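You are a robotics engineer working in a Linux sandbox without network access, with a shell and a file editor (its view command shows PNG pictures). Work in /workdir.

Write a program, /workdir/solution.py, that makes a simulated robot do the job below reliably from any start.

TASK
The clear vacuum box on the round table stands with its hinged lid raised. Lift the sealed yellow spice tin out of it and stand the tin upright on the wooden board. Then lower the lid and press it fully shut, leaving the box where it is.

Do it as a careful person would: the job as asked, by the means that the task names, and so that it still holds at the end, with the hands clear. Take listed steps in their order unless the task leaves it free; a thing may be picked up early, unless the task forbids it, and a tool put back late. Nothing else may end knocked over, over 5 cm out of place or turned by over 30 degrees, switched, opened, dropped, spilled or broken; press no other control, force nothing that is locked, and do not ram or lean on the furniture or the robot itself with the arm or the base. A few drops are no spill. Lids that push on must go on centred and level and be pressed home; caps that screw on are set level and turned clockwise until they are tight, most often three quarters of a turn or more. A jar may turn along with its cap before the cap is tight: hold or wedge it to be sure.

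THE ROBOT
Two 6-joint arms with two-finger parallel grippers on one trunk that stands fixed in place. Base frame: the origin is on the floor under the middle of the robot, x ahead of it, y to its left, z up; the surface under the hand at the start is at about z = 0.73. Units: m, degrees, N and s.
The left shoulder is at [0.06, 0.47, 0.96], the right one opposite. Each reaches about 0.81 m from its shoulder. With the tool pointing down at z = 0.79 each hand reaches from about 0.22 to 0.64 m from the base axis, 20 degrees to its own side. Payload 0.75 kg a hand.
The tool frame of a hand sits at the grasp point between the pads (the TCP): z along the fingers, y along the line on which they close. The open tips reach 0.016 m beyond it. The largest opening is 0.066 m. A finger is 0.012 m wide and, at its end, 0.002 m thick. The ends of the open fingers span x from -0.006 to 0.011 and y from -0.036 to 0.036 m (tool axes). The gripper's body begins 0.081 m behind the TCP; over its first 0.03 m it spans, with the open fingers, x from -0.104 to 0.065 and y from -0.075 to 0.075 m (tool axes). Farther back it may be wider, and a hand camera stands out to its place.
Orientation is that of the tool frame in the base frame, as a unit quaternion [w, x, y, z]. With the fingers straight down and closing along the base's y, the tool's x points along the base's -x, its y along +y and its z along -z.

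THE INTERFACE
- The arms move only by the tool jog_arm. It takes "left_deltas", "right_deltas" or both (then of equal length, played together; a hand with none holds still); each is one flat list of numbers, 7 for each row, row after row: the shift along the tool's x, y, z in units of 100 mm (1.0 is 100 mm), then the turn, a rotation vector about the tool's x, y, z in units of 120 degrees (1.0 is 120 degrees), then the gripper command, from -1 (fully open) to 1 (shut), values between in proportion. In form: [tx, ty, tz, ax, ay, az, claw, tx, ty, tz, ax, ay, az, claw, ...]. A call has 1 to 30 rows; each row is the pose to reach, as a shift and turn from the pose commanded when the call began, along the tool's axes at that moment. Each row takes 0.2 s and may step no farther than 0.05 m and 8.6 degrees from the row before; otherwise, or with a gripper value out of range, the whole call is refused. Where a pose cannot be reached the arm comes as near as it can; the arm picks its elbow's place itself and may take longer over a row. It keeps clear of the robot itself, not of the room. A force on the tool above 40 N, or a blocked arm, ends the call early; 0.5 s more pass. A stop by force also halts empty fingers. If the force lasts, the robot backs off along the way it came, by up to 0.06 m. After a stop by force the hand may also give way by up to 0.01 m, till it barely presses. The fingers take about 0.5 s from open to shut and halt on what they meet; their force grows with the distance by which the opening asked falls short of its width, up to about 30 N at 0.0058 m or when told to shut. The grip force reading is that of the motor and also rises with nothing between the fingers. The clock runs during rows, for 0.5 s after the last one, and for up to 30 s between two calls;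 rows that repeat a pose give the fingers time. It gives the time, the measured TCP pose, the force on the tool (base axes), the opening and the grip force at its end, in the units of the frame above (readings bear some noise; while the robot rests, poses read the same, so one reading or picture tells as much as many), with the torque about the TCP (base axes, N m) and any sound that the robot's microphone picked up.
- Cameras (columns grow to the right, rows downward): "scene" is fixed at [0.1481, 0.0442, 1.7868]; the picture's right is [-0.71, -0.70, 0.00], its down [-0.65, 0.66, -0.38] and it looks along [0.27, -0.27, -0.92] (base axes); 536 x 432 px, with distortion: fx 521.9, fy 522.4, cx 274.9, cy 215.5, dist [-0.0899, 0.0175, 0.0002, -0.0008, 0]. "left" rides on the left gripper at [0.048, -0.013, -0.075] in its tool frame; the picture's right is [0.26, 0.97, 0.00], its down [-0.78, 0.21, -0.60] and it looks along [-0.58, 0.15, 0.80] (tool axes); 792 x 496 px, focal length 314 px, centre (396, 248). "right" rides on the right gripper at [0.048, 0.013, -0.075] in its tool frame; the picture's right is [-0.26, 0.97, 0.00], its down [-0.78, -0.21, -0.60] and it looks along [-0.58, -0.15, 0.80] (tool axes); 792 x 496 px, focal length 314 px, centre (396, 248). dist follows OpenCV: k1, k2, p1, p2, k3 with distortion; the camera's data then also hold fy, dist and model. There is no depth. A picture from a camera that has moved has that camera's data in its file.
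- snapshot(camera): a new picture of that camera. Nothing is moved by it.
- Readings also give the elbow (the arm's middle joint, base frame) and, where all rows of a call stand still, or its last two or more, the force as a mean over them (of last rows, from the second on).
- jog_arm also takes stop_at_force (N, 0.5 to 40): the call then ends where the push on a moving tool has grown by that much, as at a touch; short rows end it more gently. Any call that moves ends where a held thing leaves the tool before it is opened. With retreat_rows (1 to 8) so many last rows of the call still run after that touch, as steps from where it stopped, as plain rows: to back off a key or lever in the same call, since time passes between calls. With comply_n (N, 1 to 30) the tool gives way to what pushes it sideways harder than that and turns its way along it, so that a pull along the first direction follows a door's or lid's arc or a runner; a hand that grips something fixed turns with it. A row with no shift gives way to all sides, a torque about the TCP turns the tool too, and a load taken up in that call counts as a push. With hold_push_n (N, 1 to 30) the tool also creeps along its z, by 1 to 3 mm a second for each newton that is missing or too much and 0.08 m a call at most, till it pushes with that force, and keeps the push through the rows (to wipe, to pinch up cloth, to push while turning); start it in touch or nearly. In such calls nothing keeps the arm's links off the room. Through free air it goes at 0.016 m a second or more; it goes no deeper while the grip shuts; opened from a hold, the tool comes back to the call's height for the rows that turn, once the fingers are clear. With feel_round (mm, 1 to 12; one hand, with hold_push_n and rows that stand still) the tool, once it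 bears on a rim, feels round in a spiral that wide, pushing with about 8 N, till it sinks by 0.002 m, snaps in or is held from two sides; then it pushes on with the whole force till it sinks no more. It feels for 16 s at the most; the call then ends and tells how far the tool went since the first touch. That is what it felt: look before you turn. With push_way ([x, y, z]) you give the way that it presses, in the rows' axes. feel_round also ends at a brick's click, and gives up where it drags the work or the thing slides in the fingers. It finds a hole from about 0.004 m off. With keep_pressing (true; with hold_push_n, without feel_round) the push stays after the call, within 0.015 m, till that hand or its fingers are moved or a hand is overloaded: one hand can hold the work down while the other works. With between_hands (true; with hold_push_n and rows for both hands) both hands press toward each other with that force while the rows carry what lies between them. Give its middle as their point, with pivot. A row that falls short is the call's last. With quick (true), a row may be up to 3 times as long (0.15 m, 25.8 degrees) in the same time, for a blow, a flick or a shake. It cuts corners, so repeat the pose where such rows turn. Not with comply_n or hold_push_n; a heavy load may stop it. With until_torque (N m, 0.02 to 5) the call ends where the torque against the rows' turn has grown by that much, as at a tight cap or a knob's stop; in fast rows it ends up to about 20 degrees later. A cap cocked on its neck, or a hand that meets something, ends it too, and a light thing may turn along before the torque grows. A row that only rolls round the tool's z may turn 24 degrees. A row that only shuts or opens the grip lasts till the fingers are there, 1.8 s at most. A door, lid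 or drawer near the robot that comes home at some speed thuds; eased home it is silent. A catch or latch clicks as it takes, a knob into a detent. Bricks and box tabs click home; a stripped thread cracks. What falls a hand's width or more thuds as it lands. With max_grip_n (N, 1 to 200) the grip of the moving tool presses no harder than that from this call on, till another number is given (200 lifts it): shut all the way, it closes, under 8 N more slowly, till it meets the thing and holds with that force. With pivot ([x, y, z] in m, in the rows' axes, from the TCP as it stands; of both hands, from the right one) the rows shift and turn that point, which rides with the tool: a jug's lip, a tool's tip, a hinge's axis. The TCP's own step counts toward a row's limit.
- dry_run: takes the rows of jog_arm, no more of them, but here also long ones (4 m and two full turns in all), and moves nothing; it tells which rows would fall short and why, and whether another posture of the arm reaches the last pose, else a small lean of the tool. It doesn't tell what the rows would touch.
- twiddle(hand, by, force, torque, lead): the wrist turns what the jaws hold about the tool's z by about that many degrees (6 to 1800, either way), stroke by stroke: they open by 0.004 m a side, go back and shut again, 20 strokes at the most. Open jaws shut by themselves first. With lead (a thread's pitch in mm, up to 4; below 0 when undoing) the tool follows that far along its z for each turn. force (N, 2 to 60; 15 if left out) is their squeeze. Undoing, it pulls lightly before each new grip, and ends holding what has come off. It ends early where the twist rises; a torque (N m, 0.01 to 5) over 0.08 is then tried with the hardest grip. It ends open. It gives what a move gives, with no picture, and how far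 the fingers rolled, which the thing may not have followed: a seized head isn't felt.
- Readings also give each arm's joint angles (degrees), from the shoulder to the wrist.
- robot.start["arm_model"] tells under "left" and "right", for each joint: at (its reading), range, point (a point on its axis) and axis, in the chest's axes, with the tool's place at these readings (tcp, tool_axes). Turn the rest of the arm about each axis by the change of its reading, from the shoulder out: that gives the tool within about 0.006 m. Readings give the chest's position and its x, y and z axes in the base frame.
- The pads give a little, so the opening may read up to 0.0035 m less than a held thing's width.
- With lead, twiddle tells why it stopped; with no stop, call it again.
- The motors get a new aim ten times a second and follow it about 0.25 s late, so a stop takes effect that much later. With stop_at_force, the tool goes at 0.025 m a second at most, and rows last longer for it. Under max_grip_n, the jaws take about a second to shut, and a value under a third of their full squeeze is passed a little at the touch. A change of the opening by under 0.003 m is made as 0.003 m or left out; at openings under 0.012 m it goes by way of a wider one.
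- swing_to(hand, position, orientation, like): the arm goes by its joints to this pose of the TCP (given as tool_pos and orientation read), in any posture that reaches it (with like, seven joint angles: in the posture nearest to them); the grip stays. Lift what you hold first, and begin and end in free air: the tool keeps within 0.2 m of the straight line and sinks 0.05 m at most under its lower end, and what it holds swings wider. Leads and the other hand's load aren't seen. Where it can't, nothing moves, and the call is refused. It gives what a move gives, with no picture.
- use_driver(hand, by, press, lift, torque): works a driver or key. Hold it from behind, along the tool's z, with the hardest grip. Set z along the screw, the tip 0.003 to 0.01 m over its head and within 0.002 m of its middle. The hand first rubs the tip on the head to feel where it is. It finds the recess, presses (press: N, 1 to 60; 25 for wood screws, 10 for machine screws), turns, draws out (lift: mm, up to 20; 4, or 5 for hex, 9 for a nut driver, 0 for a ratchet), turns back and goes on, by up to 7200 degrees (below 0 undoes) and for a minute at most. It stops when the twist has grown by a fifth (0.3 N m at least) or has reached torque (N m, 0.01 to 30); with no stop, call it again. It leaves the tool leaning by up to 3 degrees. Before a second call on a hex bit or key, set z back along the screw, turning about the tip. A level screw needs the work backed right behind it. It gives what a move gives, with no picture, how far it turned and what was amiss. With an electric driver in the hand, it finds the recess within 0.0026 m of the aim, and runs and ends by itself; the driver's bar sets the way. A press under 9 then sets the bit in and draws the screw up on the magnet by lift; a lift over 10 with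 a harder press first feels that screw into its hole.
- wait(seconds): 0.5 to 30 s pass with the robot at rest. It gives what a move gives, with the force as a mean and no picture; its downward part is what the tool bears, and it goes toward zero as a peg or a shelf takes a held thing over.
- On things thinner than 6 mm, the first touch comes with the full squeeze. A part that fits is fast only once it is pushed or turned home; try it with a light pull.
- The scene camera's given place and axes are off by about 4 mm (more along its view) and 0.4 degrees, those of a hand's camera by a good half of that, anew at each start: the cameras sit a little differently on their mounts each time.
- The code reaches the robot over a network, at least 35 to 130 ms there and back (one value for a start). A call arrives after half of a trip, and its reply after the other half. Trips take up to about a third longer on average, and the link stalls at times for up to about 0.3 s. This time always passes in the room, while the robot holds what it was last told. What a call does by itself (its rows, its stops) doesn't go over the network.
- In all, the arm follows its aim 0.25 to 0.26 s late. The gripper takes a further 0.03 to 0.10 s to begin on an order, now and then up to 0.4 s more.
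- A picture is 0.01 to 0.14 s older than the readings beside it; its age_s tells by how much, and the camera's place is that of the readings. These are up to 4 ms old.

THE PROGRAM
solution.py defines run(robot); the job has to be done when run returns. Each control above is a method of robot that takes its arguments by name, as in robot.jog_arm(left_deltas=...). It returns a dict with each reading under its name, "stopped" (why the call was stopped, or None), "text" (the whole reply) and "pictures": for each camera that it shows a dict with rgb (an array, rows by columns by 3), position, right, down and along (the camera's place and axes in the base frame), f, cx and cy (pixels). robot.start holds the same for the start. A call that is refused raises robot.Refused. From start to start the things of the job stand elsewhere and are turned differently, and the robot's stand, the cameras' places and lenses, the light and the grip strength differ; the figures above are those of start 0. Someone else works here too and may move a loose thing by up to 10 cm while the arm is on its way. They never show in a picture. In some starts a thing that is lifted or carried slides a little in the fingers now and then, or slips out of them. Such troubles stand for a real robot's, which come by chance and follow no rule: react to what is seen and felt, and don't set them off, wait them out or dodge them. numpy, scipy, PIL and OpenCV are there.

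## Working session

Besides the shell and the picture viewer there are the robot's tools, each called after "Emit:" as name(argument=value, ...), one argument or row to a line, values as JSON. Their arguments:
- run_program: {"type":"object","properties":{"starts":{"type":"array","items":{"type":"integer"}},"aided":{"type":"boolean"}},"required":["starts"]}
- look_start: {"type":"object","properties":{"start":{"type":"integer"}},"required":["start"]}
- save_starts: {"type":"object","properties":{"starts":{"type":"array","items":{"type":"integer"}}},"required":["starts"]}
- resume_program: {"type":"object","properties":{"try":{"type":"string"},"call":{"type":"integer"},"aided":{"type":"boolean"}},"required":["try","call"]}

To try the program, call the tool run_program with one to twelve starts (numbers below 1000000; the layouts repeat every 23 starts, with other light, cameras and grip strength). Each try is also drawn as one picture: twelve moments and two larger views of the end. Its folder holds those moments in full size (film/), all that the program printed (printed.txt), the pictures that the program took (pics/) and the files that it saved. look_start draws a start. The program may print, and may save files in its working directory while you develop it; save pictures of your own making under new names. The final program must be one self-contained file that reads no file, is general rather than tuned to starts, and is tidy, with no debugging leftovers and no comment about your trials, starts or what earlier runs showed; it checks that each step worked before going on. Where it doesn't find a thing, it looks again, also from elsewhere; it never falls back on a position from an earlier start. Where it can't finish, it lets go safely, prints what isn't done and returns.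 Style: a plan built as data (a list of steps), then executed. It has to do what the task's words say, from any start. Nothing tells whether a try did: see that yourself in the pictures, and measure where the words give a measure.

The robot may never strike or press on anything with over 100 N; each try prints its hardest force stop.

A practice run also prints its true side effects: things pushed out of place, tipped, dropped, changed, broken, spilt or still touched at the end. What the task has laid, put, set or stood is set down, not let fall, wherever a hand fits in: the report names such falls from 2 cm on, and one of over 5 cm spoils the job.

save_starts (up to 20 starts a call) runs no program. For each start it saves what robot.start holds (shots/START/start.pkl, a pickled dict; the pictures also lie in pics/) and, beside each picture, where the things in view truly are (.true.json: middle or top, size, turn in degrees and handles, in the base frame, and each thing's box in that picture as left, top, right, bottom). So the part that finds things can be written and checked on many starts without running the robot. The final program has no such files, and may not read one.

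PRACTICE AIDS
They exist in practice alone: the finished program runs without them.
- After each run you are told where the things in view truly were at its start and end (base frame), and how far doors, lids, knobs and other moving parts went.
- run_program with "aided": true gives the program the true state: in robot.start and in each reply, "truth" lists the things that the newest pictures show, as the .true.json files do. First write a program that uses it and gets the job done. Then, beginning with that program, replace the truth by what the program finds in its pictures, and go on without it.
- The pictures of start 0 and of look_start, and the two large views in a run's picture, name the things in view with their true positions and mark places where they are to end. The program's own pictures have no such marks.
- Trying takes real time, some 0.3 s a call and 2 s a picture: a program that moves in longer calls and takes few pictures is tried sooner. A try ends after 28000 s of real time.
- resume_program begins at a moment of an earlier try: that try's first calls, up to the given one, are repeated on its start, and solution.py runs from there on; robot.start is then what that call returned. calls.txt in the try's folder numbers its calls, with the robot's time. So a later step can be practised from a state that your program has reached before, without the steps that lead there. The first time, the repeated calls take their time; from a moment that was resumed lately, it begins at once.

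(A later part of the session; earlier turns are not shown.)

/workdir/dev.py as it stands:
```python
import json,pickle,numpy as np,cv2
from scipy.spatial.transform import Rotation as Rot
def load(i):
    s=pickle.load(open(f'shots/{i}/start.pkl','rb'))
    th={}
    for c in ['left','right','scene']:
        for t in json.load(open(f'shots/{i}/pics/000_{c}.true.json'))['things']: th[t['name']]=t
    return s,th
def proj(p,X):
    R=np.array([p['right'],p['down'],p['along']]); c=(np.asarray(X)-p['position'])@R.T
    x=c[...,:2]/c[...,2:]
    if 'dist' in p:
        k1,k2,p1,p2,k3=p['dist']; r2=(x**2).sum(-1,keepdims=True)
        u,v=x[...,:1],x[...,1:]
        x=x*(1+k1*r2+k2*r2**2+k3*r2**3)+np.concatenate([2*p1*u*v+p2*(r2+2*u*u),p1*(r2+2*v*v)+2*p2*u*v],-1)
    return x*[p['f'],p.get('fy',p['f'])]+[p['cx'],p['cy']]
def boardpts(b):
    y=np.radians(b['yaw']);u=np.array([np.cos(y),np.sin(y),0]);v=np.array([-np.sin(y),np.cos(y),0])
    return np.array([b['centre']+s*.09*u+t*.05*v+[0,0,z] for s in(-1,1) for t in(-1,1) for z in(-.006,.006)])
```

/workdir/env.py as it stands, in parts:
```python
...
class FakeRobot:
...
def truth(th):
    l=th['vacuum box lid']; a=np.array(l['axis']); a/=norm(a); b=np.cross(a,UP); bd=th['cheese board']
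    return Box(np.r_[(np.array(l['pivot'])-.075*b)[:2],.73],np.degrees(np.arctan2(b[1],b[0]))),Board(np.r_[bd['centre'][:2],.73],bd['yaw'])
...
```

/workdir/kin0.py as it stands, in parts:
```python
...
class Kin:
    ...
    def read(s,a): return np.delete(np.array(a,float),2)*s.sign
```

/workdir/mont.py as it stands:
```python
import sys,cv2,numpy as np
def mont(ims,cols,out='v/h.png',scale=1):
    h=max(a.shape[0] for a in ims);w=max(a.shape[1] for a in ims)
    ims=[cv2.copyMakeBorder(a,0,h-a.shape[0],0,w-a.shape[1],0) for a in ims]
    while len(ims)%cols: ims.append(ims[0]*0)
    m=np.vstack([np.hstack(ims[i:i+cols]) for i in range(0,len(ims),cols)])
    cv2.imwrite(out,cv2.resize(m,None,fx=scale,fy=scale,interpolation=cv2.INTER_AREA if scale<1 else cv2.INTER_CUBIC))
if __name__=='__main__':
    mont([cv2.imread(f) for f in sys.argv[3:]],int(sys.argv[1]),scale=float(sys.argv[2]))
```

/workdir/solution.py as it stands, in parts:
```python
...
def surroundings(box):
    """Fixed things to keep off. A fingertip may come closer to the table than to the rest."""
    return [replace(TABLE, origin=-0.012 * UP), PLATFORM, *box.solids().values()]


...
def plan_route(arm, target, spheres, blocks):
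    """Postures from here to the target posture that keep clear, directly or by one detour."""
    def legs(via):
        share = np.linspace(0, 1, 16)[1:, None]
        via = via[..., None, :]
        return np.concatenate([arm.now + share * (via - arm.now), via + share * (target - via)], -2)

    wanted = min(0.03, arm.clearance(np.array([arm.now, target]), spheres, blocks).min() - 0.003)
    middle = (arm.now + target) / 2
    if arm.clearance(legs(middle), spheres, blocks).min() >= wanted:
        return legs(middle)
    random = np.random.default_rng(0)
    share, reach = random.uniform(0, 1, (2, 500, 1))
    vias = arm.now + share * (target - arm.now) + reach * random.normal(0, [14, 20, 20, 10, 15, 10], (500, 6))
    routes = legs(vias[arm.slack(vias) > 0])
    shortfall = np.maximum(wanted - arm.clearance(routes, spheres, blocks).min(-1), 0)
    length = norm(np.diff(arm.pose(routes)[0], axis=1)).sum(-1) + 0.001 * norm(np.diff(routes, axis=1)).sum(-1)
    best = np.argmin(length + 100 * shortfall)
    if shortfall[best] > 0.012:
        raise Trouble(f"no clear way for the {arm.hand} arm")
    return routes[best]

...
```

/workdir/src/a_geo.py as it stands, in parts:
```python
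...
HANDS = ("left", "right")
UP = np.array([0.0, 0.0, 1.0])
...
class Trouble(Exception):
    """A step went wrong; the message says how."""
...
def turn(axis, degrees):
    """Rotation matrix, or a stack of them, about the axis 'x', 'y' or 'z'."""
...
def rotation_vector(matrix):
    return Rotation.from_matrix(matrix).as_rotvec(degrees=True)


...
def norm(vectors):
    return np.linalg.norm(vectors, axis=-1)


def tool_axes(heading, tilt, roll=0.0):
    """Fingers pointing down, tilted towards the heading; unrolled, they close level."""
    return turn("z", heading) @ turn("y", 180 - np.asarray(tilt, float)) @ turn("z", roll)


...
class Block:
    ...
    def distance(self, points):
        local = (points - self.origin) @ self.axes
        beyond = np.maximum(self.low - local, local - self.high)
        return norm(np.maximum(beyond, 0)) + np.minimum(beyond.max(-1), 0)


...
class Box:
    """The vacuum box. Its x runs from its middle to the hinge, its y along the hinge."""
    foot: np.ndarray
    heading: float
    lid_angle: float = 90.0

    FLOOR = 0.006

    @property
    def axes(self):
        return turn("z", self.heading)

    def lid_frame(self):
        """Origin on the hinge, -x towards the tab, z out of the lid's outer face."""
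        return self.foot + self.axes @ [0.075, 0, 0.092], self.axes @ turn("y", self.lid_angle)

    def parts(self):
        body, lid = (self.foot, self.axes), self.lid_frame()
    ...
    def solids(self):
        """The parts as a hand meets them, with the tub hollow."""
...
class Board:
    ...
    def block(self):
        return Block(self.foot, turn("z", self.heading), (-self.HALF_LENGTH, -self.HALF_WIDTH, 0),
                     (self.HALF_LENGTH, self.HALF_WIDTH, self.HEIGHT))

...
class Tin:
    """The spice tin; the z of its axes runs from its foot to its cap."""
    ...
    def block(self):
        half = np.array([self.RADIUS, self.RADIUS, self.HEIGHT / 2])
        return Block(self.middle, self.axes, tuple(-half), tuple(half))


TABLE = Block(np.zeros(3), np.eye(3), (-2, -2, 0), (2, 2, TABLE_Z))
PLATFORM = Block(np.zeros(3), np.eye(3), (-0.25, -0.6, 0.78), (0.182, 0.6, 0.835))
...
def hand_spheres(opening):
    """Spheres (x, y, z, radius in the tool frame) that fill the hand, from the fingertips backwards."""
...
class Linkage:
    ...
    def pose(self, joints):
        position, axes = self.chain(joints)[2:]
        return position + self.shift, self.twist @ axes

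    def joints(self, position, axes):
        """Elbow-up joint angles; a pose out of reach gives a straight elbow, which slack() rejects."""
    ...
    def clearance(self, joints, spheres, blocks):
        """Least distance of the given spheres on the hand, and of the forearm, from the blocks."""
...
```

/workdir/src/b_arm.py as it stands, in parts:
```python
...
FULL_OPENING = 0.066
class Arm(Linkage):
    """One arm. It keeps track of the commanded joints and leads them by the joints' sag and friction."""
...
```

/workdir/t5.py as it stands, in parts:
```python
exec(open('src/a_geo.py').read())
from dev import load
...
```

View /workdir/v/h.png

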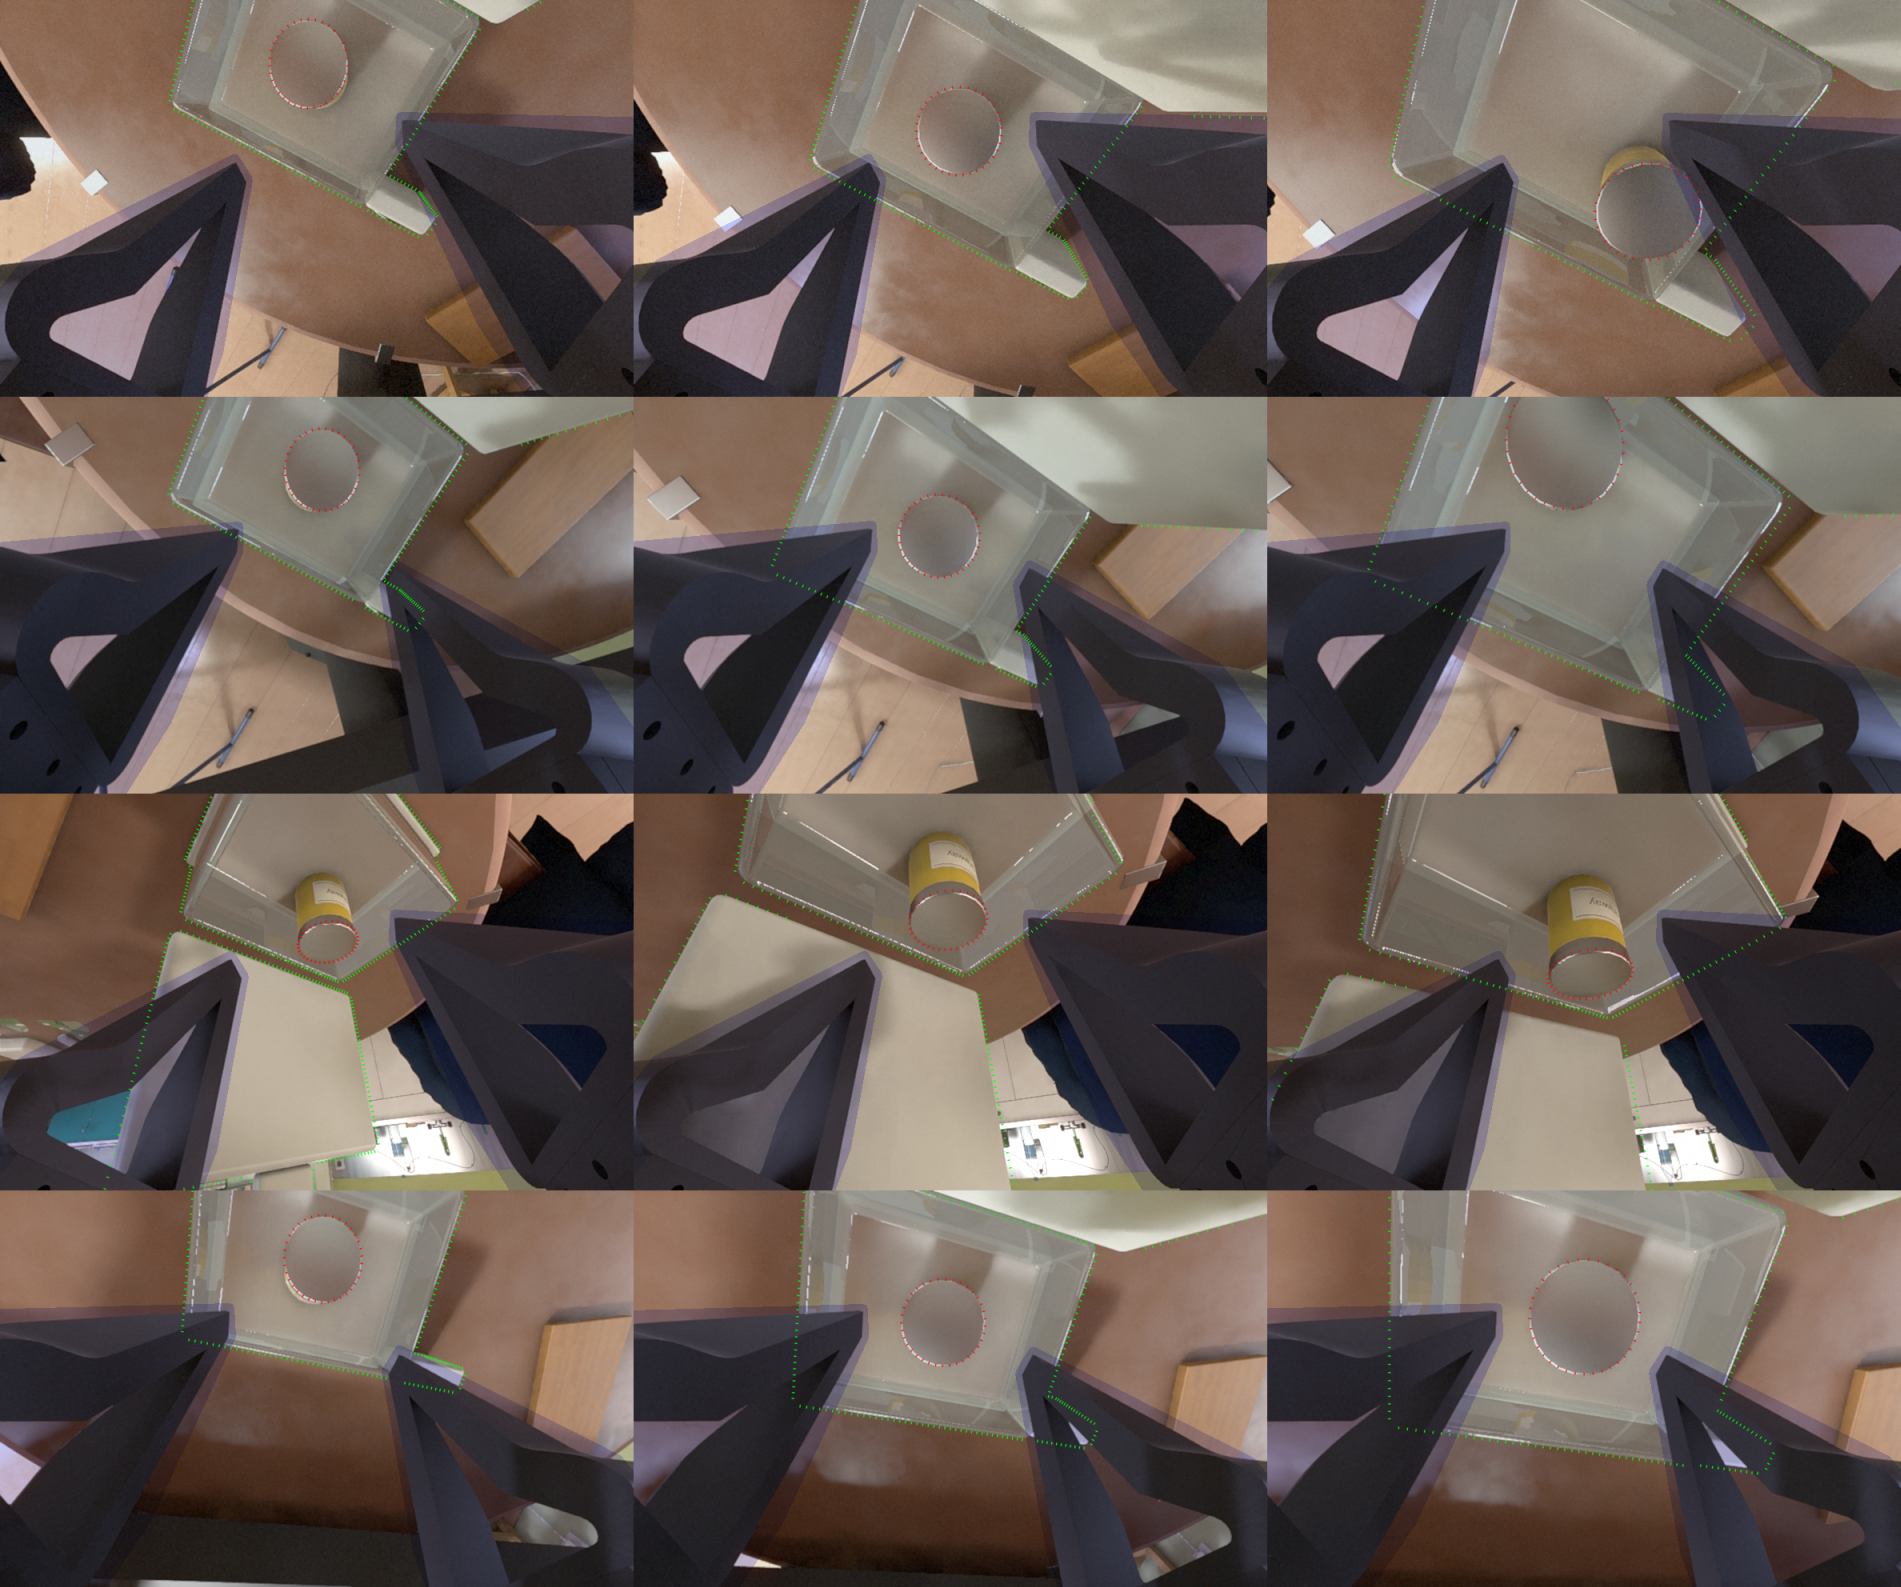

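```bash
cd /workdir && cp src/d_plan.py v/d_plan_old.py && cat > src/d_plan.py <<'E'


# ---------------------------------------------------------------- planning

PAD = np.array([0.003, 0, 0.004])   # the point between the pads that goes on the tin's axis
TIP = np.array([0.004, 0, 0.016])   # the end of the shut fingers
LOOK, HOVER, LIFT = 0.15, 0.065, 0.095

# Ways to grip: how far below the cap, how far the hand leans sideways, and what that costs in safety.
GRIPS = sorted(((depth, lean, cost + 0.012 * abs(lean))
                for depth, cost in ((0.03, 0), (0.022, 0.03), (0.012, 0.14), (0.003, 0.35))
                for lean in (0, 8, -8, 16, -16)), key=lambda grip: grip[2])
RELAY_COST = 0.25
COST_LIMIT = 2.5


def surroundings(box):
    """Fixed things to keep off. A fingertip may come closer to the table than to the rest."""
    return [replace(TABLE, origin=-0.012 * UP), PLATFORM, *box.solids().values()]


def grasp_point(tin, depth, axes):
    """Where the TCP is when a hand with these axes grips the tin that far below its cap."""
    return tin.middle + (tin.HEIGHT / 2 - depth) * tin.axes[:, 2] - axes @ PAD


def lift_of(tin, box):
    """The shift that lifts the tin clear of the tub's rim, and away from the lid."""
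    if not box.holds(tin.middle):
        return 0.08 * UP
    along, across, _ = (tin.middle - box.foot) @ box.axes
    return box.axes @ [min(-0.012 - along, 0), -0.15 * across, LIFT + (0 if tin.upright else 0.015)]


def posture_costs(arm, postures, clearance_of):
    """Cost of each run of postures (stations first), for close shaves and strained joints."""
    slack = arm.slack(postures).min(0)
    usable = (slack > 0) & (np.abs(np.diff(postures, axis=0)).max((0, -1)) < 50)
    costs = np.full(slack.shape, np.inf)
    costs[usable] = np.exp(-np.maximum(clearance_of(postures[:, usable]), -0.05) / 0.005) \
        + 0.25 * np.exp(-slack[usable] / 4)
    return costs


def hold_costs(arm, tin, depth, holds, box):
    """Cost of taking or leaving the tin with each of the holds (tool axes in the tin's frame)."""
    axes = tin.axes @ holds
    point, back = grasp_point(tin, depth, axes), -axes[..., 2]
    stations = (point + LOOK * back, point + HOVER * back, point, point + lift_of(tin, box))
    postures = np.array([arm.joints(station, axes) for station in stations])
    margins = np.array([[0.012], [0.003], [0], [0.003]])
    blocks = [block for block in surroundings(box) if block.distance(tin.middle) < 0.35]
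    costs = posture_costs(arm, postures, lambda usable: (
        arm.clearance(usable, hand_spheres(FULL_OPENING), blocks) - margins).min(0))
    return np.where(back[..., 2] > 0.2, costs + 0.0001 * np.abs(postures[2, ..., 3:]).sum(-1), np.inf)


@dataclass
class Transfer:
    """One arm takes the tin, gripping it at that depth with those tool axes, and leaves it as `goal`."""
    arm: Arm
    depth: float
    axes: np.ndarray
    goal: Tin
    cost: float


def plan_transfer(arms, tin, goals, box, limit=COST_LIMIT):
    """The cheapest transfer of the tin to one of the (goal, extra cost) pairs, or None."""
    tilts = np.arange(0, 61, 4) if tin.upright else np.arange(35, 146, 5)
    tilt, roll, spin = np.meshgrid(tilts, [0, 180], np.arange(0, 360, 5), indexing="ij")
    best = None
    for (depth, lean, grip_cost), arm in product(GRIPS, arms):
        if grip_cost > limit:
            break
        holds = tool_axes(spin, tilt, roll, lean)
        picks = hold_costs(arm, tin, depth, holds, box) + grip_cost + 0.0005 * tilt
        for goal, extra in goals:
            if picks.min() + extra >= limit or norm(goal.middle - arm.shoulder) > 0.81:
                continue
            costs = picks + extra + hold_costs(arm, goal, depth, holds, box).min(-1, keepdims=True)
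            if costs.min() < limit:
                limit = costs.min()
                best = Transfer(arm, depth, tin.axes @ holds.reshape(-1, 3, 3)[costs.argmin()], goal, limit)
    return best


def board_goals(board):
    """Places for the tin on the board; the middle is best."""
    along = turn("z", board.heading)[:, 0]
    return [(Tin.standing(board.foot + board.HEIGHT * UP + offset * along), 2 * abs(offset))
            for offset in (0, 0.035, -0.035)]


def plan_transfers(arms, tin, box, board, stopovers):
    """Bring the tin to the board: with one arm or, if that is safer, by way of a stopover."""
    direct = plan_transfer(arms, tin, board_goals(board), box)
    best, limit = ([direct], direct.cost) if direct else (None, COST_LIMIT)
    for stopover in stopovers:
        if limit < RELAY_COST + 0.05:
            break
        second = plan_transfer(arms, stopover, board_goals(board), box, min(limit - RELAY_COST, 0.4))
        first = second and plan_transfer(arms, tin, [(stopover, 0)], box, limit - RELAY_COST - second.cost)
        if first:
            best, limit = [first, second], first.cost + second.cost + RELAY_COST - 0.05
    if best is None:
        raise Trouble("no arm can get a safe grip on the tin")
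    return best


def plan_put(arm, depth, hold, goal, box):
    """Cost and tool axes of the best way to leave the held tin as the goal."""
    holds = turn("z", np.arange(0, 360, 3)) @ hold
    travel = norm(rotation_vector(goal.axes @ holds @ arm.axes.T))
    costs = hold_costs(arm, goal, depth, holds, box) + 0.0005 * travel
    return costs.min(), goal.axes @ holds[costs.argmin()]


@dataclass
class LidPush:
    """One arm's way to swing the lid down with its shut fingertips, set at `spot` on the lid."""
    arm: Arm
    axes: np.ndarray
    spot: tuple

    SPOTS = ((-0.156, 0, 0), (-0.135, 0.055, 0), (-0.135, -0.06, 0))
    TAB = (-0.158, 0, -0.003)
    LAST_ANGLE = 9

    def touching(self, box, spot=None):
        """Where the TCP is when the fingertips touch the spot."""
        hinge, lid_axes = box.lid_frame()
        return hinge + lid_axes @ (spot or self.spot) - self.axes @ TIP

    def lookout(self, box):
        """Where the TCP is when the hand's camera has the box in full view."""
        return box.foot + box.axes @ [0.02, 0, 0.09] - self.axes @ [-0.04, 0, 0.22]

    def way_in(self, box):
        """Over the lid's edge, and down behind it."""
        behind = self.touching(box) + 0.04 * box.lid_frame()[1][:, 2]
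        return [behind + 0.06 * UP, behind]

    def arc(self, box, count):
        return [self.touching(replace(box, lid_angle=angle))
                for angle in np.linspace(box.lid_angle, min(self.LAST_ANGLE, box.lid_angle), count)]


def lid_push_costs(push, box, others):
    """Cost of the push for each of its stacked tool axes."""
    arm, spheres, shut = push.arm, hand_spheres(0), replace(box, lid_angle=0)
    tab = push.touching(shut, push.TAB)
    stations = [push.lookout(box), *push.way_in(box), *push.arc(box, 5), tab + 0.05 * UP, tab - 0.015 * UP, tab]
    postures = np.array([arm.joints(station, push.axes) for station in stations])

    def clearance_of(usable):
        gaps = [arm.clearance(usable[0], hand_spheres(FULL_OPENING), surroundings(box)) - 0.015,
                arm.clearance(usable[1:3], spheres, surroundings(box)).min(0),
                arm.clearance(usable, spheres, [PLATFORM, *others]).min(0) - 0.01]
        for angle, posture in zip([*np.linspace(box.lid_angle, push.LAST_ANGLE, 5), 0], [*usable[3:8], usable[-1]]):
            parts = replace(box, lid_angle=angle).parts()
            gaps.append(arm.clearance(posture, spheres, [parts["pump"], parts["key"], parts["gauge"]]) - 0.003)
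            gaps.append(arm.clearance(posture, spheres[spheres[:, 2] < -0.03], [parts["lid"], parts["tab"]]) + 0.005)
        return np.min(gaps, 0)

    hooking = np.maximum(push.axes[..., 2] @ box.axes[:, 0], 0)
    return posture_costs(arm, postures, clearance_of) + 0.6 * (1 + push.axes[..., 2, 2]) + 0.3 * hooking ** 2


def plan_lid_push(arms, box, others):
    heading, tilt, roll = np.meshgrid(np.arange(0, 360, 10), np.arange(0, 61, 5), np.arange(0, 360, 30))
    axes = tool_axes(heading.ravel(), tilt.ravel(), roll.ravel())
    options = []
    for arm, spot in product(arms, LidPush.SPOTS):
        costs = lid_push_costs(LidPush(arm, axes, spot), box, others) + abs(spot[1])
        options.append((costs.min(), LidPush(arm, axes[costs.argmin()], spot)))
    cost, push = min(options, key=lambda option: option[0])
    if cost > COST_LIMIT:
        raise Trouble("no arm can get behind the lid")
    push.cost = cost
    return push


def plan_route(arm, target, spheres, blocks):
    """Postures from here to the target posture that keep clear, directly or by one detour."""
    def legs(via):
        share = np.linspace(0, 1, 16)[1:, None]
        via = via[..., None, :]
        return np.concatenate([arm.now + share * (via - arm.now), via + share * (target - via)], -2)

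    wanted = min(0.03, arm.clearance(np.array([arm.now, target]), spheres, blocks).min() - 0.003)
    middle = (arm.now + target) / 2
    if arm.clearance(legs(middle), spheres, blocks).min() >= wanted:
        return legs(middle)
    random = np.random.default_rng(0)
    share, reach = random.uniform(0, 1, (2, 500, 1))
    vias = arm.now + share * (target - arm.now) + reach * random.normal(0, [14, 20, 20, 10, 15, 10], (500, 6))
    routes = legs(vias[arm.slack(vias) > 0])
    shortfall = np.maximum(wanted - arm.clearance(routes, spheres, blocks).min(-1), 0)
    length = norm(np.diff(arm.pose(routes)[0], axis=1)).sum(-1) + 0.001 * norm(np.diff(routes, axis=1)).sum(-1)
    best = np.argmin(length + 100 * shortfall)
    if shortfall[best] > 0.012:
        raise Trouble(f"no clear way for the {arm.hand} arm")
    return routes[best]
E
python3 - <<'E'
s=open('src/a_geo.py').read()
s=s.replace('''def tool_axes(heading, tilt, roll=0.0):
    """Fingers pointing down, tilted towards the heading; unrolled, they close level."""
    return turn("z", heading) @ turn("y", 180 - np.asarray(tilt, float)) @ turn("z", roll)
''','''def tool_axes(heading, tilt, roll=0.0, lean=0.0):
    """Fingers pointing down, tilted towards the heading; without roll and lean, they close level."""
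    return turn("z", heading) @ turn("x", lean) @ turn("y", 180 - np.asarray(tilt, float)) @ turn("z", roll)
''')
s=s.replace('''    @property
    def upright(self):''','''    @classmethod
    def standing(cls, foot):
        return cls(foot + cls.HEIGHT / 2 * UP, np.eye(3))

    @property
    def upright(self):''')
open('src/a_geo.py','w').write(s)
E
cat > t18.py <<'E'
exec(open('env.py').read())
def desc(A,B): 
    z=A[:,2]; return f'hd {(np.degrees(np.arctan2(z[1],z[0]))-B.heading+180)%360-180:.0f} tilt {np.degrees(np.arccos(-z[2])):.0f} lean {np.degrees(np.arcsin(A[2,1])):.0f} xz {A[2,0]:.2f}'
def stop(B,D):
    S=[Tin.standing(np.array([x,y,.73])) for x in np.arange(.3,.47,.02) for y in np.arange(-.16,.17,.02)]
    S=[s for s in S if min(b.distance(s.middle) for b in B.solids().values())>.085 and D.block().distance(s.middle-.03*UP)>.045]
    S.sort(key=lambda s:norm(s.middle[:2]-[.33,0])); out=[]
    for s in S:
        if all(norm(s.middle-o.middle)>.07 for o in out): out.append(s)
    return out[:3]
if __name__=='__main__':
  for i in range(23):
    s,th=load(i); B,D=truth(th); arms=[Arm(FakeRobot(s),h) for h in HANDS]; t=time.time()
    T=plan_transfers(arms,Tin.standing(B.foot+.006*UP),B,D,stop(B,D)); t1=time.time()
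    L=plan_lid_push(arms,B,[T[-1].goal.block()])
    print(i,B.foot[:2],[(x.arm.hand,x.depth,round(float(x.cost),2),desc(x.axes,B)) for x in T],f'{t1-t:.1f}s | lid',L.arm.hand,L.spot,f'{L.cost:.2f}',desc(L.axes,B),f'{time.time()-t1:.1f}s')
E
python3 t18.py
```

```text
0 [ 0.573 -0.078] [('right', 0.012, 0.33, 'hd 45 tilt 28 lean 0 xz -0.47')] 6.0s | lid right (-0.135, -0.06, 0) 0.17 hd 75 tilt 25 lean -12 xz -0.37 0.4s
1 [0.443 0.052] [('left', 0.022, 0.15, 'hd 0 tilt 32 lean 0 xz -0.53'), ('right', 0.03, 0.01, 'hd 100 tilt 0 lean 0 xz -0.00')] 14.2s | lid right (-0.156, 0, 0) 0.12 hd 95 tilt 35 lean 30 xz 0.29 0.5s
2 [0.439 0.056] [('left', 0.022, 0.16, 'hd 0 tilt 32 lean 0 xz -0.53'), ('right', 0.03, 0.01, 'hd 110 tilt 0 lean 0 xz -0.00')] 15.0s | lid right (-0.156, 0, 0) 0.12 hd 95 tilt 35 lean 30 xz 0.29 0.5s
3 [0.545 0.021] [('left', 0.022, 0.14, 'hd 0 tilt 32 lean 0 xz -0.53')] 0.9s | lid right (-0.135, -0.06, 0) 0.25 hd 95 tilt 35 lean 0 xz -0.57 0.3s
4 [ 0.53  -0.035] [('right', 0.012, 0.34, 'hd 45 tilt 28 lean 0 xz -0.47')] 8.4s | lid right (-0.156, 0, 0) 0.17 hd 75 tilt 40 lean 40 xz -0.00 0.5s
5 [0.511 0.054] [('left', 0.022, 0.12, 'hd 0 tilt 32 lean 0 xz -0.53'), ('right', 0.03, 0.01, 'hd 105 tilt 0 lean 0 xz -0.00')] 9.9s | lid right (-0.135, -0.06, 0) 0.27 hd 95 tilt 35 lean 17 xz 0.50 0.3s
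6 [0.457 0.038] [('right', 0.012, 0.4, 'hd 62 tilt 25 lean -8 xz 0.40')] 10.7s | lid right (-0.156, 0, 0) 0.12 hd 85 tilt 35 lean 35 xz -0.00 0.6s
7 [ 0.45  -0.016] [('right', 0.022, 0.19, 'hd 35 tilt 12 lean 0 xz 0.21')] 3.4s | lid right (-0.156, 0, 0) 0.06 hd 95 tilt 25 lean 21 xz 0.21 1.0s
8 [0.436 0.3  ] [('left', 0.03, 0.07, 'hd 0 tilt 16 lean 0 xz 0.28')] 1.1s | lid left (-0.156, 0, 0) 0.01 hd -30 tilt 5 lean -4 xz 0.04 2.6s
9 [0.467 0.098] [('left', 0.022, 0.24, 'hd 0 tilt 32 lean 0 xz -0.53')] 4.5s | lid right (-0.156, 0, 0) 0.25 hd 95 tilt 45 lean -21 xz 0.61 0.3s
10 [ 0.569 -0.003] [('left', 0.022, 0.23, 'hd 0 tilt 40 lean 0 xz -0.64')] 1.0s | lid right (-0.135, -0.06, 0) 0.24 hd 95 tilt 35 lean 0 xz -0.57 0.3s
11 [0.47  0.096] [('left', 0.022, 0.2, 'hd 0 tilt 32 lean 0 xz -0.53')] 2.9s | lid right (-0.156, 0, 0) 0.25 hd 95 tilt 45 lean -21 xz 0.61 0.3s
12 [ 0.559 -0.064] [('right', 0.012, 0.33, 'hd 45 tilt 28 lean 0 xz -0.47')] 7.1s | lid right (-0.135, -0.06, 0) 0.17 hd 75 tilt 25 lean -12 xz -0.37 0.5sTraceback (most recent call last):
  File "/workdir/t18.py", line 15, in <module>
    L=plan_lid_push(arms,B,[T[-1].goal.block()])
  File "<string>", line 179, in plan_lid_push
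Trouble: no arm can get behind the lid
```

```bash
cd /workdir && cat > t19.py <<'E'
exec(open('env.py').read())
from t18 import desc
heading, tilt, roll = np.meshgrid(np.arange(0, 360, 10), np.arange(0, 81, 5), np.arange(0, 360, 30))
axes = tool_axes(heading.ravel(), tilt.ravel(), roll.ravel())
for i in range(23):
    s,th=load(i); B,D=truth(th); arms=[Arm(FakeRobot(s),h) for h in HANDS]
    out=[]
    for a in arms:
      for spot in LidPush.SPOTS:
        push=LidPush(a,axes,spot); shut=replace(B,lid_angle=0); tab=push.touching(shut,push.TAB)
        st=[push.lookout(B), *push.way_in(B), push.touching(B), tab]
        mt=[tilt.ravel()[a.slack(a.joints(x,axes))>2].min(initial=99) for x in st]
        if spot[1]*a.side<=0: out.append(f'{a.hand[0]}{spot[1]:+.2f} {mt[1:]}'.replace('np.int64','').replace('(','').replace(')',''))
    print(i,B.foot[:2].round(2),round(B.heading),*out)
E
python3 t19.py
```

```text
0 [ 0.57 -0.08] -45 l+0.00 [99, 99, 99, 20] l+0.06 [99, 99, 99, 20] r+0.00 [40, 30, 30, 15] r-0.06 [20, 15, 15, 15]
1 [0.44 0.05] -45 l+0.00 [40, 35, 25, 0] l+0.06 [40, 35, 25, 0] r+0.00 [30, 25, 25, 20] r-0.06 [15, 10, 10, 20]
2 [0.44 0.06] -45 l+0.00 [40, 35, 25, 0] l+0.06 [40, 30, 20, 0] r+0.00 [30, 25, 25, 20] r-0.06 [15, 10, 10, 20]
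3 [0.54 0.02] -45 l+0.00 [70, 65, 50, 0] l+0.06 [70, 65, 50, 0] r+0.00 [45, 40, 40, 30] r-0.06 [30, 25, 20, 30]
4 [ 0.53 -0.03] -45 l+0.00 [99, 99, 60, 5] l+0.06 [99, 99, 60, 5] r+0.00 [35, 30, 25, 15] r-0.06 [20, 10, 10, 15]
5 [0.51 0.05] -45 l+0.00 [55, 50, 35, 0] l+0.06 [55, 45, 35, 0] r+0.00 [45, 40, 35, 30] r-0.06 [25, 20, 20, 30]
6 [0.46 0.04] -45 l+0.00 [45, 40, 30, 0] l+0.06 [45, 40, 30, 0] r+0.00 [30, 25, 25, 20] r-0.06 [15, 10, 10, 20]
7 [ 0.45 -0.02] -45 l+0.00 [55, 50, 40, 0] l+0.06 [55, 50, 35, 0] r+0.00 [20, 15, 15, 5] r-0.06 [5, 0, 0, 5]
8 [0.44 0.3 ] 0 l+0.00 [0, 0, 0, 0] l+0.06 [0, 0, 0, 0] r+0.00 [99, 99, 99, 99] r-0.06 [99, 99, 99, 99]
9 [0.47 0.1 ] -45 l+0.00 [35, 30, 20, 0] l+0.06 [35, 30, 20, 0] r+0.00 [45, 35, 35, 35] r-0.06 [25, 20, 20, 35]
10 [ 0.57 -0.  ] -45 l+0.00 [99, 99, 60, 5] l+0.06 [99, 99, 60, 5] r+0.00 [45, 40, 40, 30] r-0.06 [30, 25, 20, 30]
11 [0.47 0.1 ] -45 l+0.00 [40, 30, 20, 0] l+0.06 [35, 30, 20, 0] r+0.00 [45, 35, 40, 35] r-0.06 [25, 20, 20, 35]
12 [ 0.56 -0.06] -45 l+0.00 [99, 99, 99, 15] l+0.06 [99, 99, 99, 15] r+0.00 [35, 30, 30, 15] r-0.06 [20, 15, 10, 15]
13 [0.51 0.13] -45 l+0.00 [40, 35, 25, 0] l+0.06 [40, 35, 25, 0] r+0.00 [55, 50, 50, 99] r-0.06 [40, 35, 35, 99]
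14 [ 0.53 -0.03] -45 l+0.00 [99, 99, 60, 5] l+0.06 [99, 99, 60, 5] r+0.00 [35, 30, 25, 15] r-0.06 [20, 10, 10, 15]
15 [0.55 0.01] -45 l+0.00 [75, 70, 55, 0] l+0.06 [75, 70, 55, 0] r+0.00 [45, 40, 40, 30] r-0.06 [30, 25, 20, 30]
16 [0.42 0.15] -45 l+0.00 [20, 15, 5, 0] l+0.06 [20, 15, 5, 0] r+0.00 [45, 40, 40, 45] r-0.06 [25, 20, 20, 45]
17 [0.56 0.01] -45 l+0.00 [80, 70, 55, 0] l+0.06 [75, 70, 55, 0] r+0.00 [45, 40, 40, 30] r-0.06 [30, 25, 20, 30]
18 [0.42 0.07] -45 l+0.00 [35, 30, 20, 0] l+0.06 [30, 25, 15, 0] r+0.00 [30, 25, 25, 25] r-0.06 [15, 10, 10, 25]
19 [0.52 0.04] -45 l+0.00 [60, 55, 40, 0] l+0.06 [60, 50, 40, 0] r+0.00 [45, 40, 40, 30] r-0.06 [30, 20, 20, 30]
20 [0.41 0.3 ] 0 l+0.00 [0, 0, 0, 0] l+0.06 [0, 0, 0, 0] r+0.00 [99, 99, 99, 99] r-0.06 [99, 99, 99, 99]
21 [ 0.49 -0.07] -45 l+0.00 [99, 80, 60, 5] l+0.06 [80, 75, 55, 5] r+0.00 [25, 15, 15, 0] r-0.06 [5, 0, 0, 0]
22 [ 0.57 -0.08] -45 l+0.00 [99, 99, 99, 20] l+0.06 [99, 99, 99, 20] r+0.00 [40, 30, 30, 15] r-0.06 [20, 15, 15, 15]
```

```bash
cd /workdir && python3 - <<'E'
s=open('src/d_plan.py').read()
i=s.index('@dataclass\nclass LidPush'); j=s.index('def plan_route')
s=s[:i]+'''TAB = (-0.157, 0, -0.002)                                   # places on the lid's outer face, in its frame
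LID_SPOTS = (TAB, (-0.136, 0.055, 0), (-0.136, -0.065, 0))
AJAR = 25


@dataclass
class LidPush:
    """One arm's way to turn the lid down to an angle, with its shut fingertips on a spot of it."""
    arm: Arm
    axes: np.ndarray
    spot: tuple
    angle: float

    def touching(self, box, angle):
        """Where the TCP is when the fingertips touch the spot, with the lid at that angle."""
        hinge, lid_axes = replace(box, lid_angle=angle).lid_frame()
        return hinge + lid_axes @ self.spot - self.axes @ TIP

    def lookout(self, box):
        """Where the TCP is when the hand's camera has the box in full view."""
        return box.foot + box.axes @ [0.01, 0, 0.09] - self.axes @ [-0.04, 0, 0.21]

    def way_in(self, box):
        """Over the lid's edge, and down behind it."""
        behind = self.touching(box, box.lid_angle) + 0.035 * box.lid_frame()[1][:, 2]
        return [behind + 0.055 * np.sin(np.radians(box.lid_angle)) * UP, behind]

    def costs(self, box, others):
        """Cost of the push for each of its stacked tool axes."""
        arm, spheres = self.arm, hand_spheres(0)
        angles = np.linspace(box.lid_angle, self.angle, 4)
        stations = [self.lookout(box), *self.way_in(box), *(self.touching(box, angle) for angle in angles)]
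        postures = np.array([arm.joints(station, self.axes) for station in [*stations, stations[-1] - 0.015 * UP]])

        def clearance_of(usable):
            gaps = [arm.clearance(usable[0], hand_spheres(FULL_OPENING), surroundings(box)) - 0.015,
                    arm.clearance(usable[1:3], spheres, surroundings(box)).min(0),
                    arm.clearance(usable, spheres, [PLATFORM, *others]).min(0) - 0.01]
            for angle, posture in zip(angles, usable[3:]):
                parts = replace(box, lid_angle=angle).parts()
                gaps.append(arm.clearance(posture, spheres, [parts["pump"], parts["key"], parts["gauge"]]))
                gaps.append(arm.clearance(posture, spheres[spheres[:, 2] < -0.03], [parts["lid"], parts["tab"]]) + 0.005)
            return np.min(gaps, 0)

        hooking = np.maximum(self.axes[..., 2] @ box.lid_frame()[1][:, 2], 0)
        return posture_costs(arm, postures, clearance_of) + 0.6 * (1 + self.axes[..., 2, 2]) + 0.3 * hooking ** 2 \\
            + 0.0001 * np.abs(postures[3, ..., 3:]).sum(-1) + 0.2 * abs(self.spot[1])


def plan_lid_push(arms, box, spots, angle, others):
    heading, tilt, roll = np.meshgrid(np.arange(0, 360, 10), np.arange(0, 61, 5), np.arange(0, 360, 30))
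    axes = tool_axes(heading.ravel(), tilt.ravel(), roll.ravel())
    options = []
    for arm, spot in product(arms, spots):
        costs = LidPush(arm, axes, spot, angle).costs(box, others)
        options.append((costs.min(), LidPush(arm, axes[costs.argmin()], spot, angle)))
    cost, push = min(options, key=lambda option: option[0])
    if cost > COST_LIMIT:
        raise Trouble("no arm can get at the lid")
    return push


'''+s[j:]
open('src/d_plan.py','w').write(s)
s=open('t18.py').read()
i=s.index("    T=plan_tr")
s=s[:i]+'''    if i>=13:
        T=plan_transfers(arms,Tin.standing(B.foot+.006*UP),B,D,stop(B,D)); t1=time.time()
        print(i,B.foot[:2],[(x.arm.hand,x.depth,round(float(x.cost),2),desc(x.axes,B)) for x in T],f'{t1-t:.1f}s')
    o=[Tin.standing(D.foot+.012*UP).block()]; print(i,end=' ')
    for b,sp,an in ((B,LID_SPOTS,AJAR),(replace(B,lid_angle=AJAR),[TAB],0)):
        L=plan_lid_push(arms,b,sp,an,o)
        print('|',L.arm.hand,L.spot,f'{replace(L,axes=L.axes[None]).costs(b,o)[0]:.2f}',desc(L.axes,B),end=' ')
    print()
'''
open('t18.py','w').write(s)
E
python3 t18.py
```

```text
0 | right (-0.136, -0.065, 0) 0.10 hd 85 tilt 25 lean 0 xz -0.42 | right (-0.157, 0, -0.002) 0.07 hd 85 tilt 25 lean 0 xz -0.42 
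1 | right (-0.136, -0.065, 0) 0.07 hd 85 tilt 20 lean 0 xz -0.34 | left (-0.157, 0, -0.002) 0.01 hd -5 tilt 5 lean 0 xz -0.09 
2 | right (-0.136, -0.065, 0) 0.07 hd 85 tilt 20 lean 0 xz -0.34 | left (-0.157, 0, -0.002) 0.01 hd -5 tilt 5 lean 0 xz -0.09 
3 | right (-0.136, -0.065, 0) 0.12 hd 85 tilt 30 lean 0 xz -0.50 | left (-0.157, 0, -0.002) 0.04 hd 5 tilt 20 lean 0 xz -0.34 
4 | right (-0.136, -0.065, 0) 0.08 hd 85 tilt 20 lean 0 xz -0.34 | left (-0.157, 0, -0.002) 0.07 hd -5 tilt 25 lean 0 xz -0.42 
5 | right (-0.136, -0.065, 0) 0.12 hd 95 tilt 30 lean 0 xz -0.50 | left (-0.157, 0, -0.002) 0.02 hd 5 tilt 10 lean 0 xz -0.17 
6 | right (-0.136, -0.065, 0) 0.07 hd 85 tilt 20 lean 0 xz -0.34 | left (-0.157, 0, -0.002) 0.02 hd -5 tilt 10 lean 0 xz -0.17 
7 | right (-0.136, -0.065, 0) 0.04 hd 75 tilt 10 lean -5 xz -0.15 | left (-0.157, 0, -0.002) 0.03 hd -5 tilt 10 lean 0 xz -0.17 
8 | left (-0.136, 0.055, 0) 0.03 hd -100 tilt 5 lean -5 xz 0.00 | left (-0.157, 0, -0.002) 0.01 hd -60 tilt 0 lean -0 xz -0.00 
9 | right (-0.136, -0.065, 0) 0.11 hd 95 tilt 30 lean 0 xz -0.50 | left (-0.157, 0, -0.002) 0.01 hd 5 tilt 5 lean 0 xz -0.09 
10 | right (-0.136, -0.065, 0) 0.14 hd 85 tilt 30 lean 26 xz 0.25 | left (-0.157, 0, -0.002) 0.07 hd 5 tilt 25 lean 0 xz -0.42 
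11 | right (-0.136, -0.065, 0) 0.11 hd 95 tilt 30 lean 0 xz -0.50 | left (-0.157, 0, -0.002) 0.01 hd 5 tilt 5 lean 0 xz -0.09 
12 | right (-0.136, -0.065, 0) 0.09 hd 85 tilt 25 lean 0 xz -0.42 | right (-0.157, 0, -0.002) 0.07 hd 85 tilt 25 lean 0 xz -0.42 
13 [0.506 0.131] [('left', 0.03, 0.11, 'hd -15 tilt 12 lean 0 xz 0.21')] 1.5s
13 | right (-0.136, -0.065, 0) 0.18 hd 95 tilt 40 lean 0 xz -0.64 | left (-0.157, 0, -0.002) 0.01 hd 5 tilt 5 lean 0 xz -0.09 
14 [ 0.53  -0.035] [('right', 0.012, 0.34, 'hd 45 tilt 28 lean 0 xz -0.47')] 8.2s
14 | right (-0.136, -0.065, 0) 0.08 hd 85 tilt 20 lean 0 xz -0.34 | left (-0.157, 0, -0.002) 0.07 hd -5 tilt 25 lean 0 xz -0.42 
15 [0.554 0.012] [('left', 0.022, 0.14, 'hd 0 tilt 32 lean 0 xz -0.53'), ('right', 0.03, 0.01, 'hd 105 tilt 4 lean 0 xz -0.07')] 8.6s
15 | right (-0.136, -0.065, 0) 0.13 hd 85 tilt 30 lean 0 xz -0.50 | left (-0.157, 0, -0.002) 0.05 hd 5 tilt 20 lean 0 xz -0.34 
16 [0.42  0.146] [('left', 0.022, 0.14, 'hd -15 tilt 16 lean 0 xz 0.28')] 2.7s
16 | right (-0.136, -0.065, 0) 0.12 hd 95 tilt 30 lean 0 xz -0.50 | left (-0.157, 0, -0.002) 0.01 hd 155 tilt 0 lean 0 xz 0.00 
17 [0.556 0.01 ] [('left', 0.022, 0.15, 'hd 0 tilt 32 lean 0 xz -0.53'), ('right', 0.03, 0.01, 'hd 105 tilt 4 lean 0 xz -0.07')] 8.9s
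17 | right (-0.136, -0.065, 0) 0.13 hd 85 tilt 30 lean 0 xz -0.50 | left (-0.157, 0, -0.002) 0.05 hd 5 tilt 20 lean 0 xz -0.34 
18 [0.422 0.073] [('left', 0.022, 0.15, 'hd 15 tilt 16 lean 0 xz 0.28'), ('right', 0.03, 0.02, 'hd 115 tilt 0 lean 0 xz -0.00')] 14.9s
18 | right (-0.136, -0.065, 0) 0.07 hd 85 tilt 20 lean 0 xz -0.34 | left (-0.157, 0, -0.002) 0.01 hd -5 tilt 5 lean 0 xz -0.09 
19 [0.523 0.043] [('left', 0.022, 0.3, 'hd -0 tilt 36 lean 0 xz -0.59')] 6.8s
19 | right (-0.136, -0.065, 0) 0.12 hd 95 tilt 30 lean 0 xz -0.50 | left (-0.157, 0, -0.002) 0.03 hd 5 tilt 15 lean 0 xz -0.26 
20 [0.406 0.3  ] [('left', 0.03, 0.09, 'hd 0 tilt 16 lean 0 xz 0.28')] 1.0s
20 | left (-0.157, 0, -0.002) 0.02 hd 0 tilt 0 lean 0 xz -0.00 | left (-0.157, 0, -0.002) 0.01 hd -30 tilt 0 lean 0 xz -0.00 
21 [ 0.49  -0.066] [('right', 0.022, 0.13, 'hd 25 tilt 12 lean 0 xz 0.21')] 2.4s
21 | right (-0.136, -0.065, 0) 0.05 hd 75 tilt 10 lean -5 xz -0.15 | right (-0.157, 0, -0.002) 0.03 hd 95 tilt 15 lean 0 xz -0.26 
22 [ 0.574 -0.079] [('right', 0.012, 0.33, 'hd 45 tilt 28 lean 0 xz -0.47')] 6.8s
22 | right (-0.136, -0.065, 0) 0.10 hd 85 tilt 25 lean 0 xz -0.42 | right (-0.157, 0, -0.002) 0.07 hd 85 tilt 25 lean 0 xz -0.42 
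```

```bash
cd /workdir && grep -n -i -B8 -A3 "heard" runs/005_start8/printed.txt | head -60; cat > t20.py <<'E'
exec(open('env.py').read())
for i in range(0,40,3):
    s,th=load(i); arms=[Arm(FakeRobot(s),h) for h in HANDS]
    print(i,[ (a.position.round(2),a.pose(a.parked)[0].round(2),a.pose(np.linspace(a.now,a.parked,20))[0][:,2].min().round(3)) for a in arms])
print(s.keys())
E
python3 t20.py
```

```text
27-    [('vacuum box lid', 9.6, [0.434, 0.301, 0.827]), ('vacuum box air key', -0.0, [0.408, 0.25, 0.843]), ('vacuum box pump', -0.0, [0.454, 0.34, 0.872]), ('vacuum box', None, [0.436, 0.275, 0.767])]
28-t=27.7 left at [0.3745 0.2987 0.8577] err [ 1.6 -1.3  7.6] rot [-0.5 -1.3  0.1] F [7.0, -2.7, 2.7] o 0.0 q [28.6, 11.4, 0.0, 116.7, -0.1, 50.7, 28.7] stop None
29-    [('vacuum box lid', 7.8, [0.434, 0.301, 0.825]), ('vacuum box air key', -0.0, [0.407, 0.25, 0.84]), ('vacuum box pump', -0.0, [0.452, 0.34, 0.87]), ('vacuum box', None, [0.436, 0.275, 0.767])]
30-t=29.8 left at [0.3735 0.2987 0.8433] err [ 2.5 -1.3  5.3] rot [-0.3 -0.5 -0.1] F [2.3, -1.0, 9.3] o 0.0 q [28.6, 13.3, 0.0, 117.3, 0.2, 48.8, 28.3] stop None
31-    [('vacuum box lid', 2.2, [0.434, 0.301, 0.817]), ('vacuum box air key', -0.0, [0.406, 0.25, 0.83]), ('vacuum box pump', -0.0, [0.448, 0.34, 0.864]), ('vacuum box', None, [0.436, 0.275, 0.767])]
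32-[]
33-t=31.3 left at [0.3731 0.2992 0.8374] err [ 2.1 -0.8  5.4] rot [-0.3 -0.6 -0.1] F [-2.5, 1.6, 22.1] o 0.0 q [28.6, 14.0, 0.0, 117.7, 0.2, 47.7, 28.3] stop None
34-    [('vacuum box lid', -0.0, [0.434, 0.301, 0.814]), ('vacuum box air key', -0.0, [0.406, 0.25, 0.825]), ('vacuum box pump', -0.0, [0.446, 0.34, 0.862]), ('vacuum box', None, [0.436, 0.275, 0.767])]
35:['heard: click']
36-t=32.8 left at [0.3726 0.2981 0.8379] err [ 1.6 -1.9 10.9] rot [-0.3 -0.7 -0.2] F [-4.8, 2.6, -0.2] o 0.0 q [28.8, 13.9, 0.0, 117.8, 0.0, 47.5, 28.6] stop stopped in row 4 (left hand): the force on the tool passed its limit at 47 N (the readings are from after the stop); the commanded pose is now the measured one
37-    [('vacuum box lid', -0.0, [0.434, 0.301, 0.814]), ('vacuum box air key', -0.0, [0.406, 0.25, 0.825]), ('vacuum box pump', -0.0, [0.446, 0.34, 0.862]), ('vacuum box', None, [0.436, 0.275, 0.767])]
38-['stops so far: 1, the hardest at 47 N', 'stopped in row 4 (left hand): the force on the tool passed its limit at 47 N (the readings are from after the stop); the commanded pose is now the measured one']
0 [(array([0.29, 0.04, 1.09]), array([0.23, 0.59, 1.15]), np.float64(1.089)), (array([ 0.31, -0.28,  1.16]), array([ 0.23, -0.59,  1.15]), np.float64(1.146))]
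3 [(array([0.26, 0.13, 1.09]), array([0.23, 0.59, 1.15]), np.float64(1.091)), (array([ 0.26, -0.12,  1.13]), array([ 0.23, -0.59,  1.15]), np.float64(1.129))]
6 [(array([0.27, 0.11, 1.12]), array([0.23, 0.59, 1.15]), np.float64(1.124)), (array([ 0.26, -0.12,  1.09]), array([ 0.23, -0.59,  1.15]), np.float64(1.091))]
9 [(array([0.26, 0.13, 1.09]), array([0.23, 0.59, 1.15]), np.float64(1.09)), (array([ 0.27, -0.1 ,  1.09]), array([ 0.23, -0.59,  1.15]), np.float64(1.09))]
12 [(array([0.28, 0.08, 1.11]), array([0.23, 0.59, 1.15]), np.float64(1.111)), (array([ 0.35, -0.23,  1.09]), array([ 0.23, -0.59,  1.15]), np.float64(1.091))]
15 [(array([0.27, 0.09, 1.09]), array([0.23, 0.59, 1.15]), np.float64(1.09)), (array([ 0.27, -0.11,  1.09]), array([ 0.23, -0.59,  1.15]), np.float64(1.091))]
18 [(array([0.31, 0.17, 1.09]), array([0.23, 0.59, 1.15]), np.float64(1.09)), (array([ 0.27, -0.11,  1.09]), array([ 0.23, -0.59,  1.15]), np.float64(1.091))]
21 [(array([0.29, 0.04, 1.09]), array([0.23, 0.59, 1.15]), np.float64(1.089)), (array([ 0.3 , -0.18,  1.09]), array([ 0.23, -0.59,  1.15]), np.float64(1.091))]
24 [(array([0.31, 0.17, 1.13]), array([0.23, 0.59, 1.15]), np.float64(1.129)), (array([ 0.27, -0.1 ,  1.09]), array([ 0.23, -0.59,  1.15]), np.float64(1.091))]
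27 [(array([0.28, 0.08, 1.09]), array([0.23, 0.59, 1.15]), np.float64(1.091)), (array([ 0.34, -0.24,  1.09]), array([ 0.23, -0.59,  1.15]), np.float64(1.092))]
30 [(array([0.28, 0.08, 1.09]), array([0.23, 0.59, 1.15]), np.float64(1.089)), (array([ 0.3 , -0.19,  1.09]), array([ 0.23, -0.59,  1.15]), np.float64(1.091))]
33 [(array([0.27, 0.1 , 1.09]), array([0.23, 0.59, 1.15]), np.float64(1.09)), (array([ 0.26, -0.13,  1.09]), array([ 0.23, -0.59,  1.15]), np.float64(1.092))]
36 [(array([0.3 , 0.18, 1.09]), array([0.23, 0.59, 1.15]), np.float64(1.092)), (array([ 0.29, -0.05,  1.09]), array([ 0.23, -0.59,  1.15]), np.float64(1.09))]
39 [(array([0.34, 0.24, 1.09]), array([0.23, 0.59, 1.15]), np.float64(1.091)), (array([ 0.29, -0.02,  1.09]), array([ 0.23, -0.59,  1.15]), np.float64(1.088))]
dict_keys(['stopped', 'text', 'clock', 'left_tool_pos', 'left_orientation', 'left_ft_force', 'left_wrist_torque', 'left_opening', 'left_gripper_force', 'left_joint angles', 'left_elbow', 'right_tool_pos', 'right_orientation', 'right_ft_force', 'right_wrist_torque', 'right_opening', 'right_gripper_force', 'right_joint angles', 'right_elbow', 'chest position', 'chest axes', 'pictures', 'arm_model'])
```

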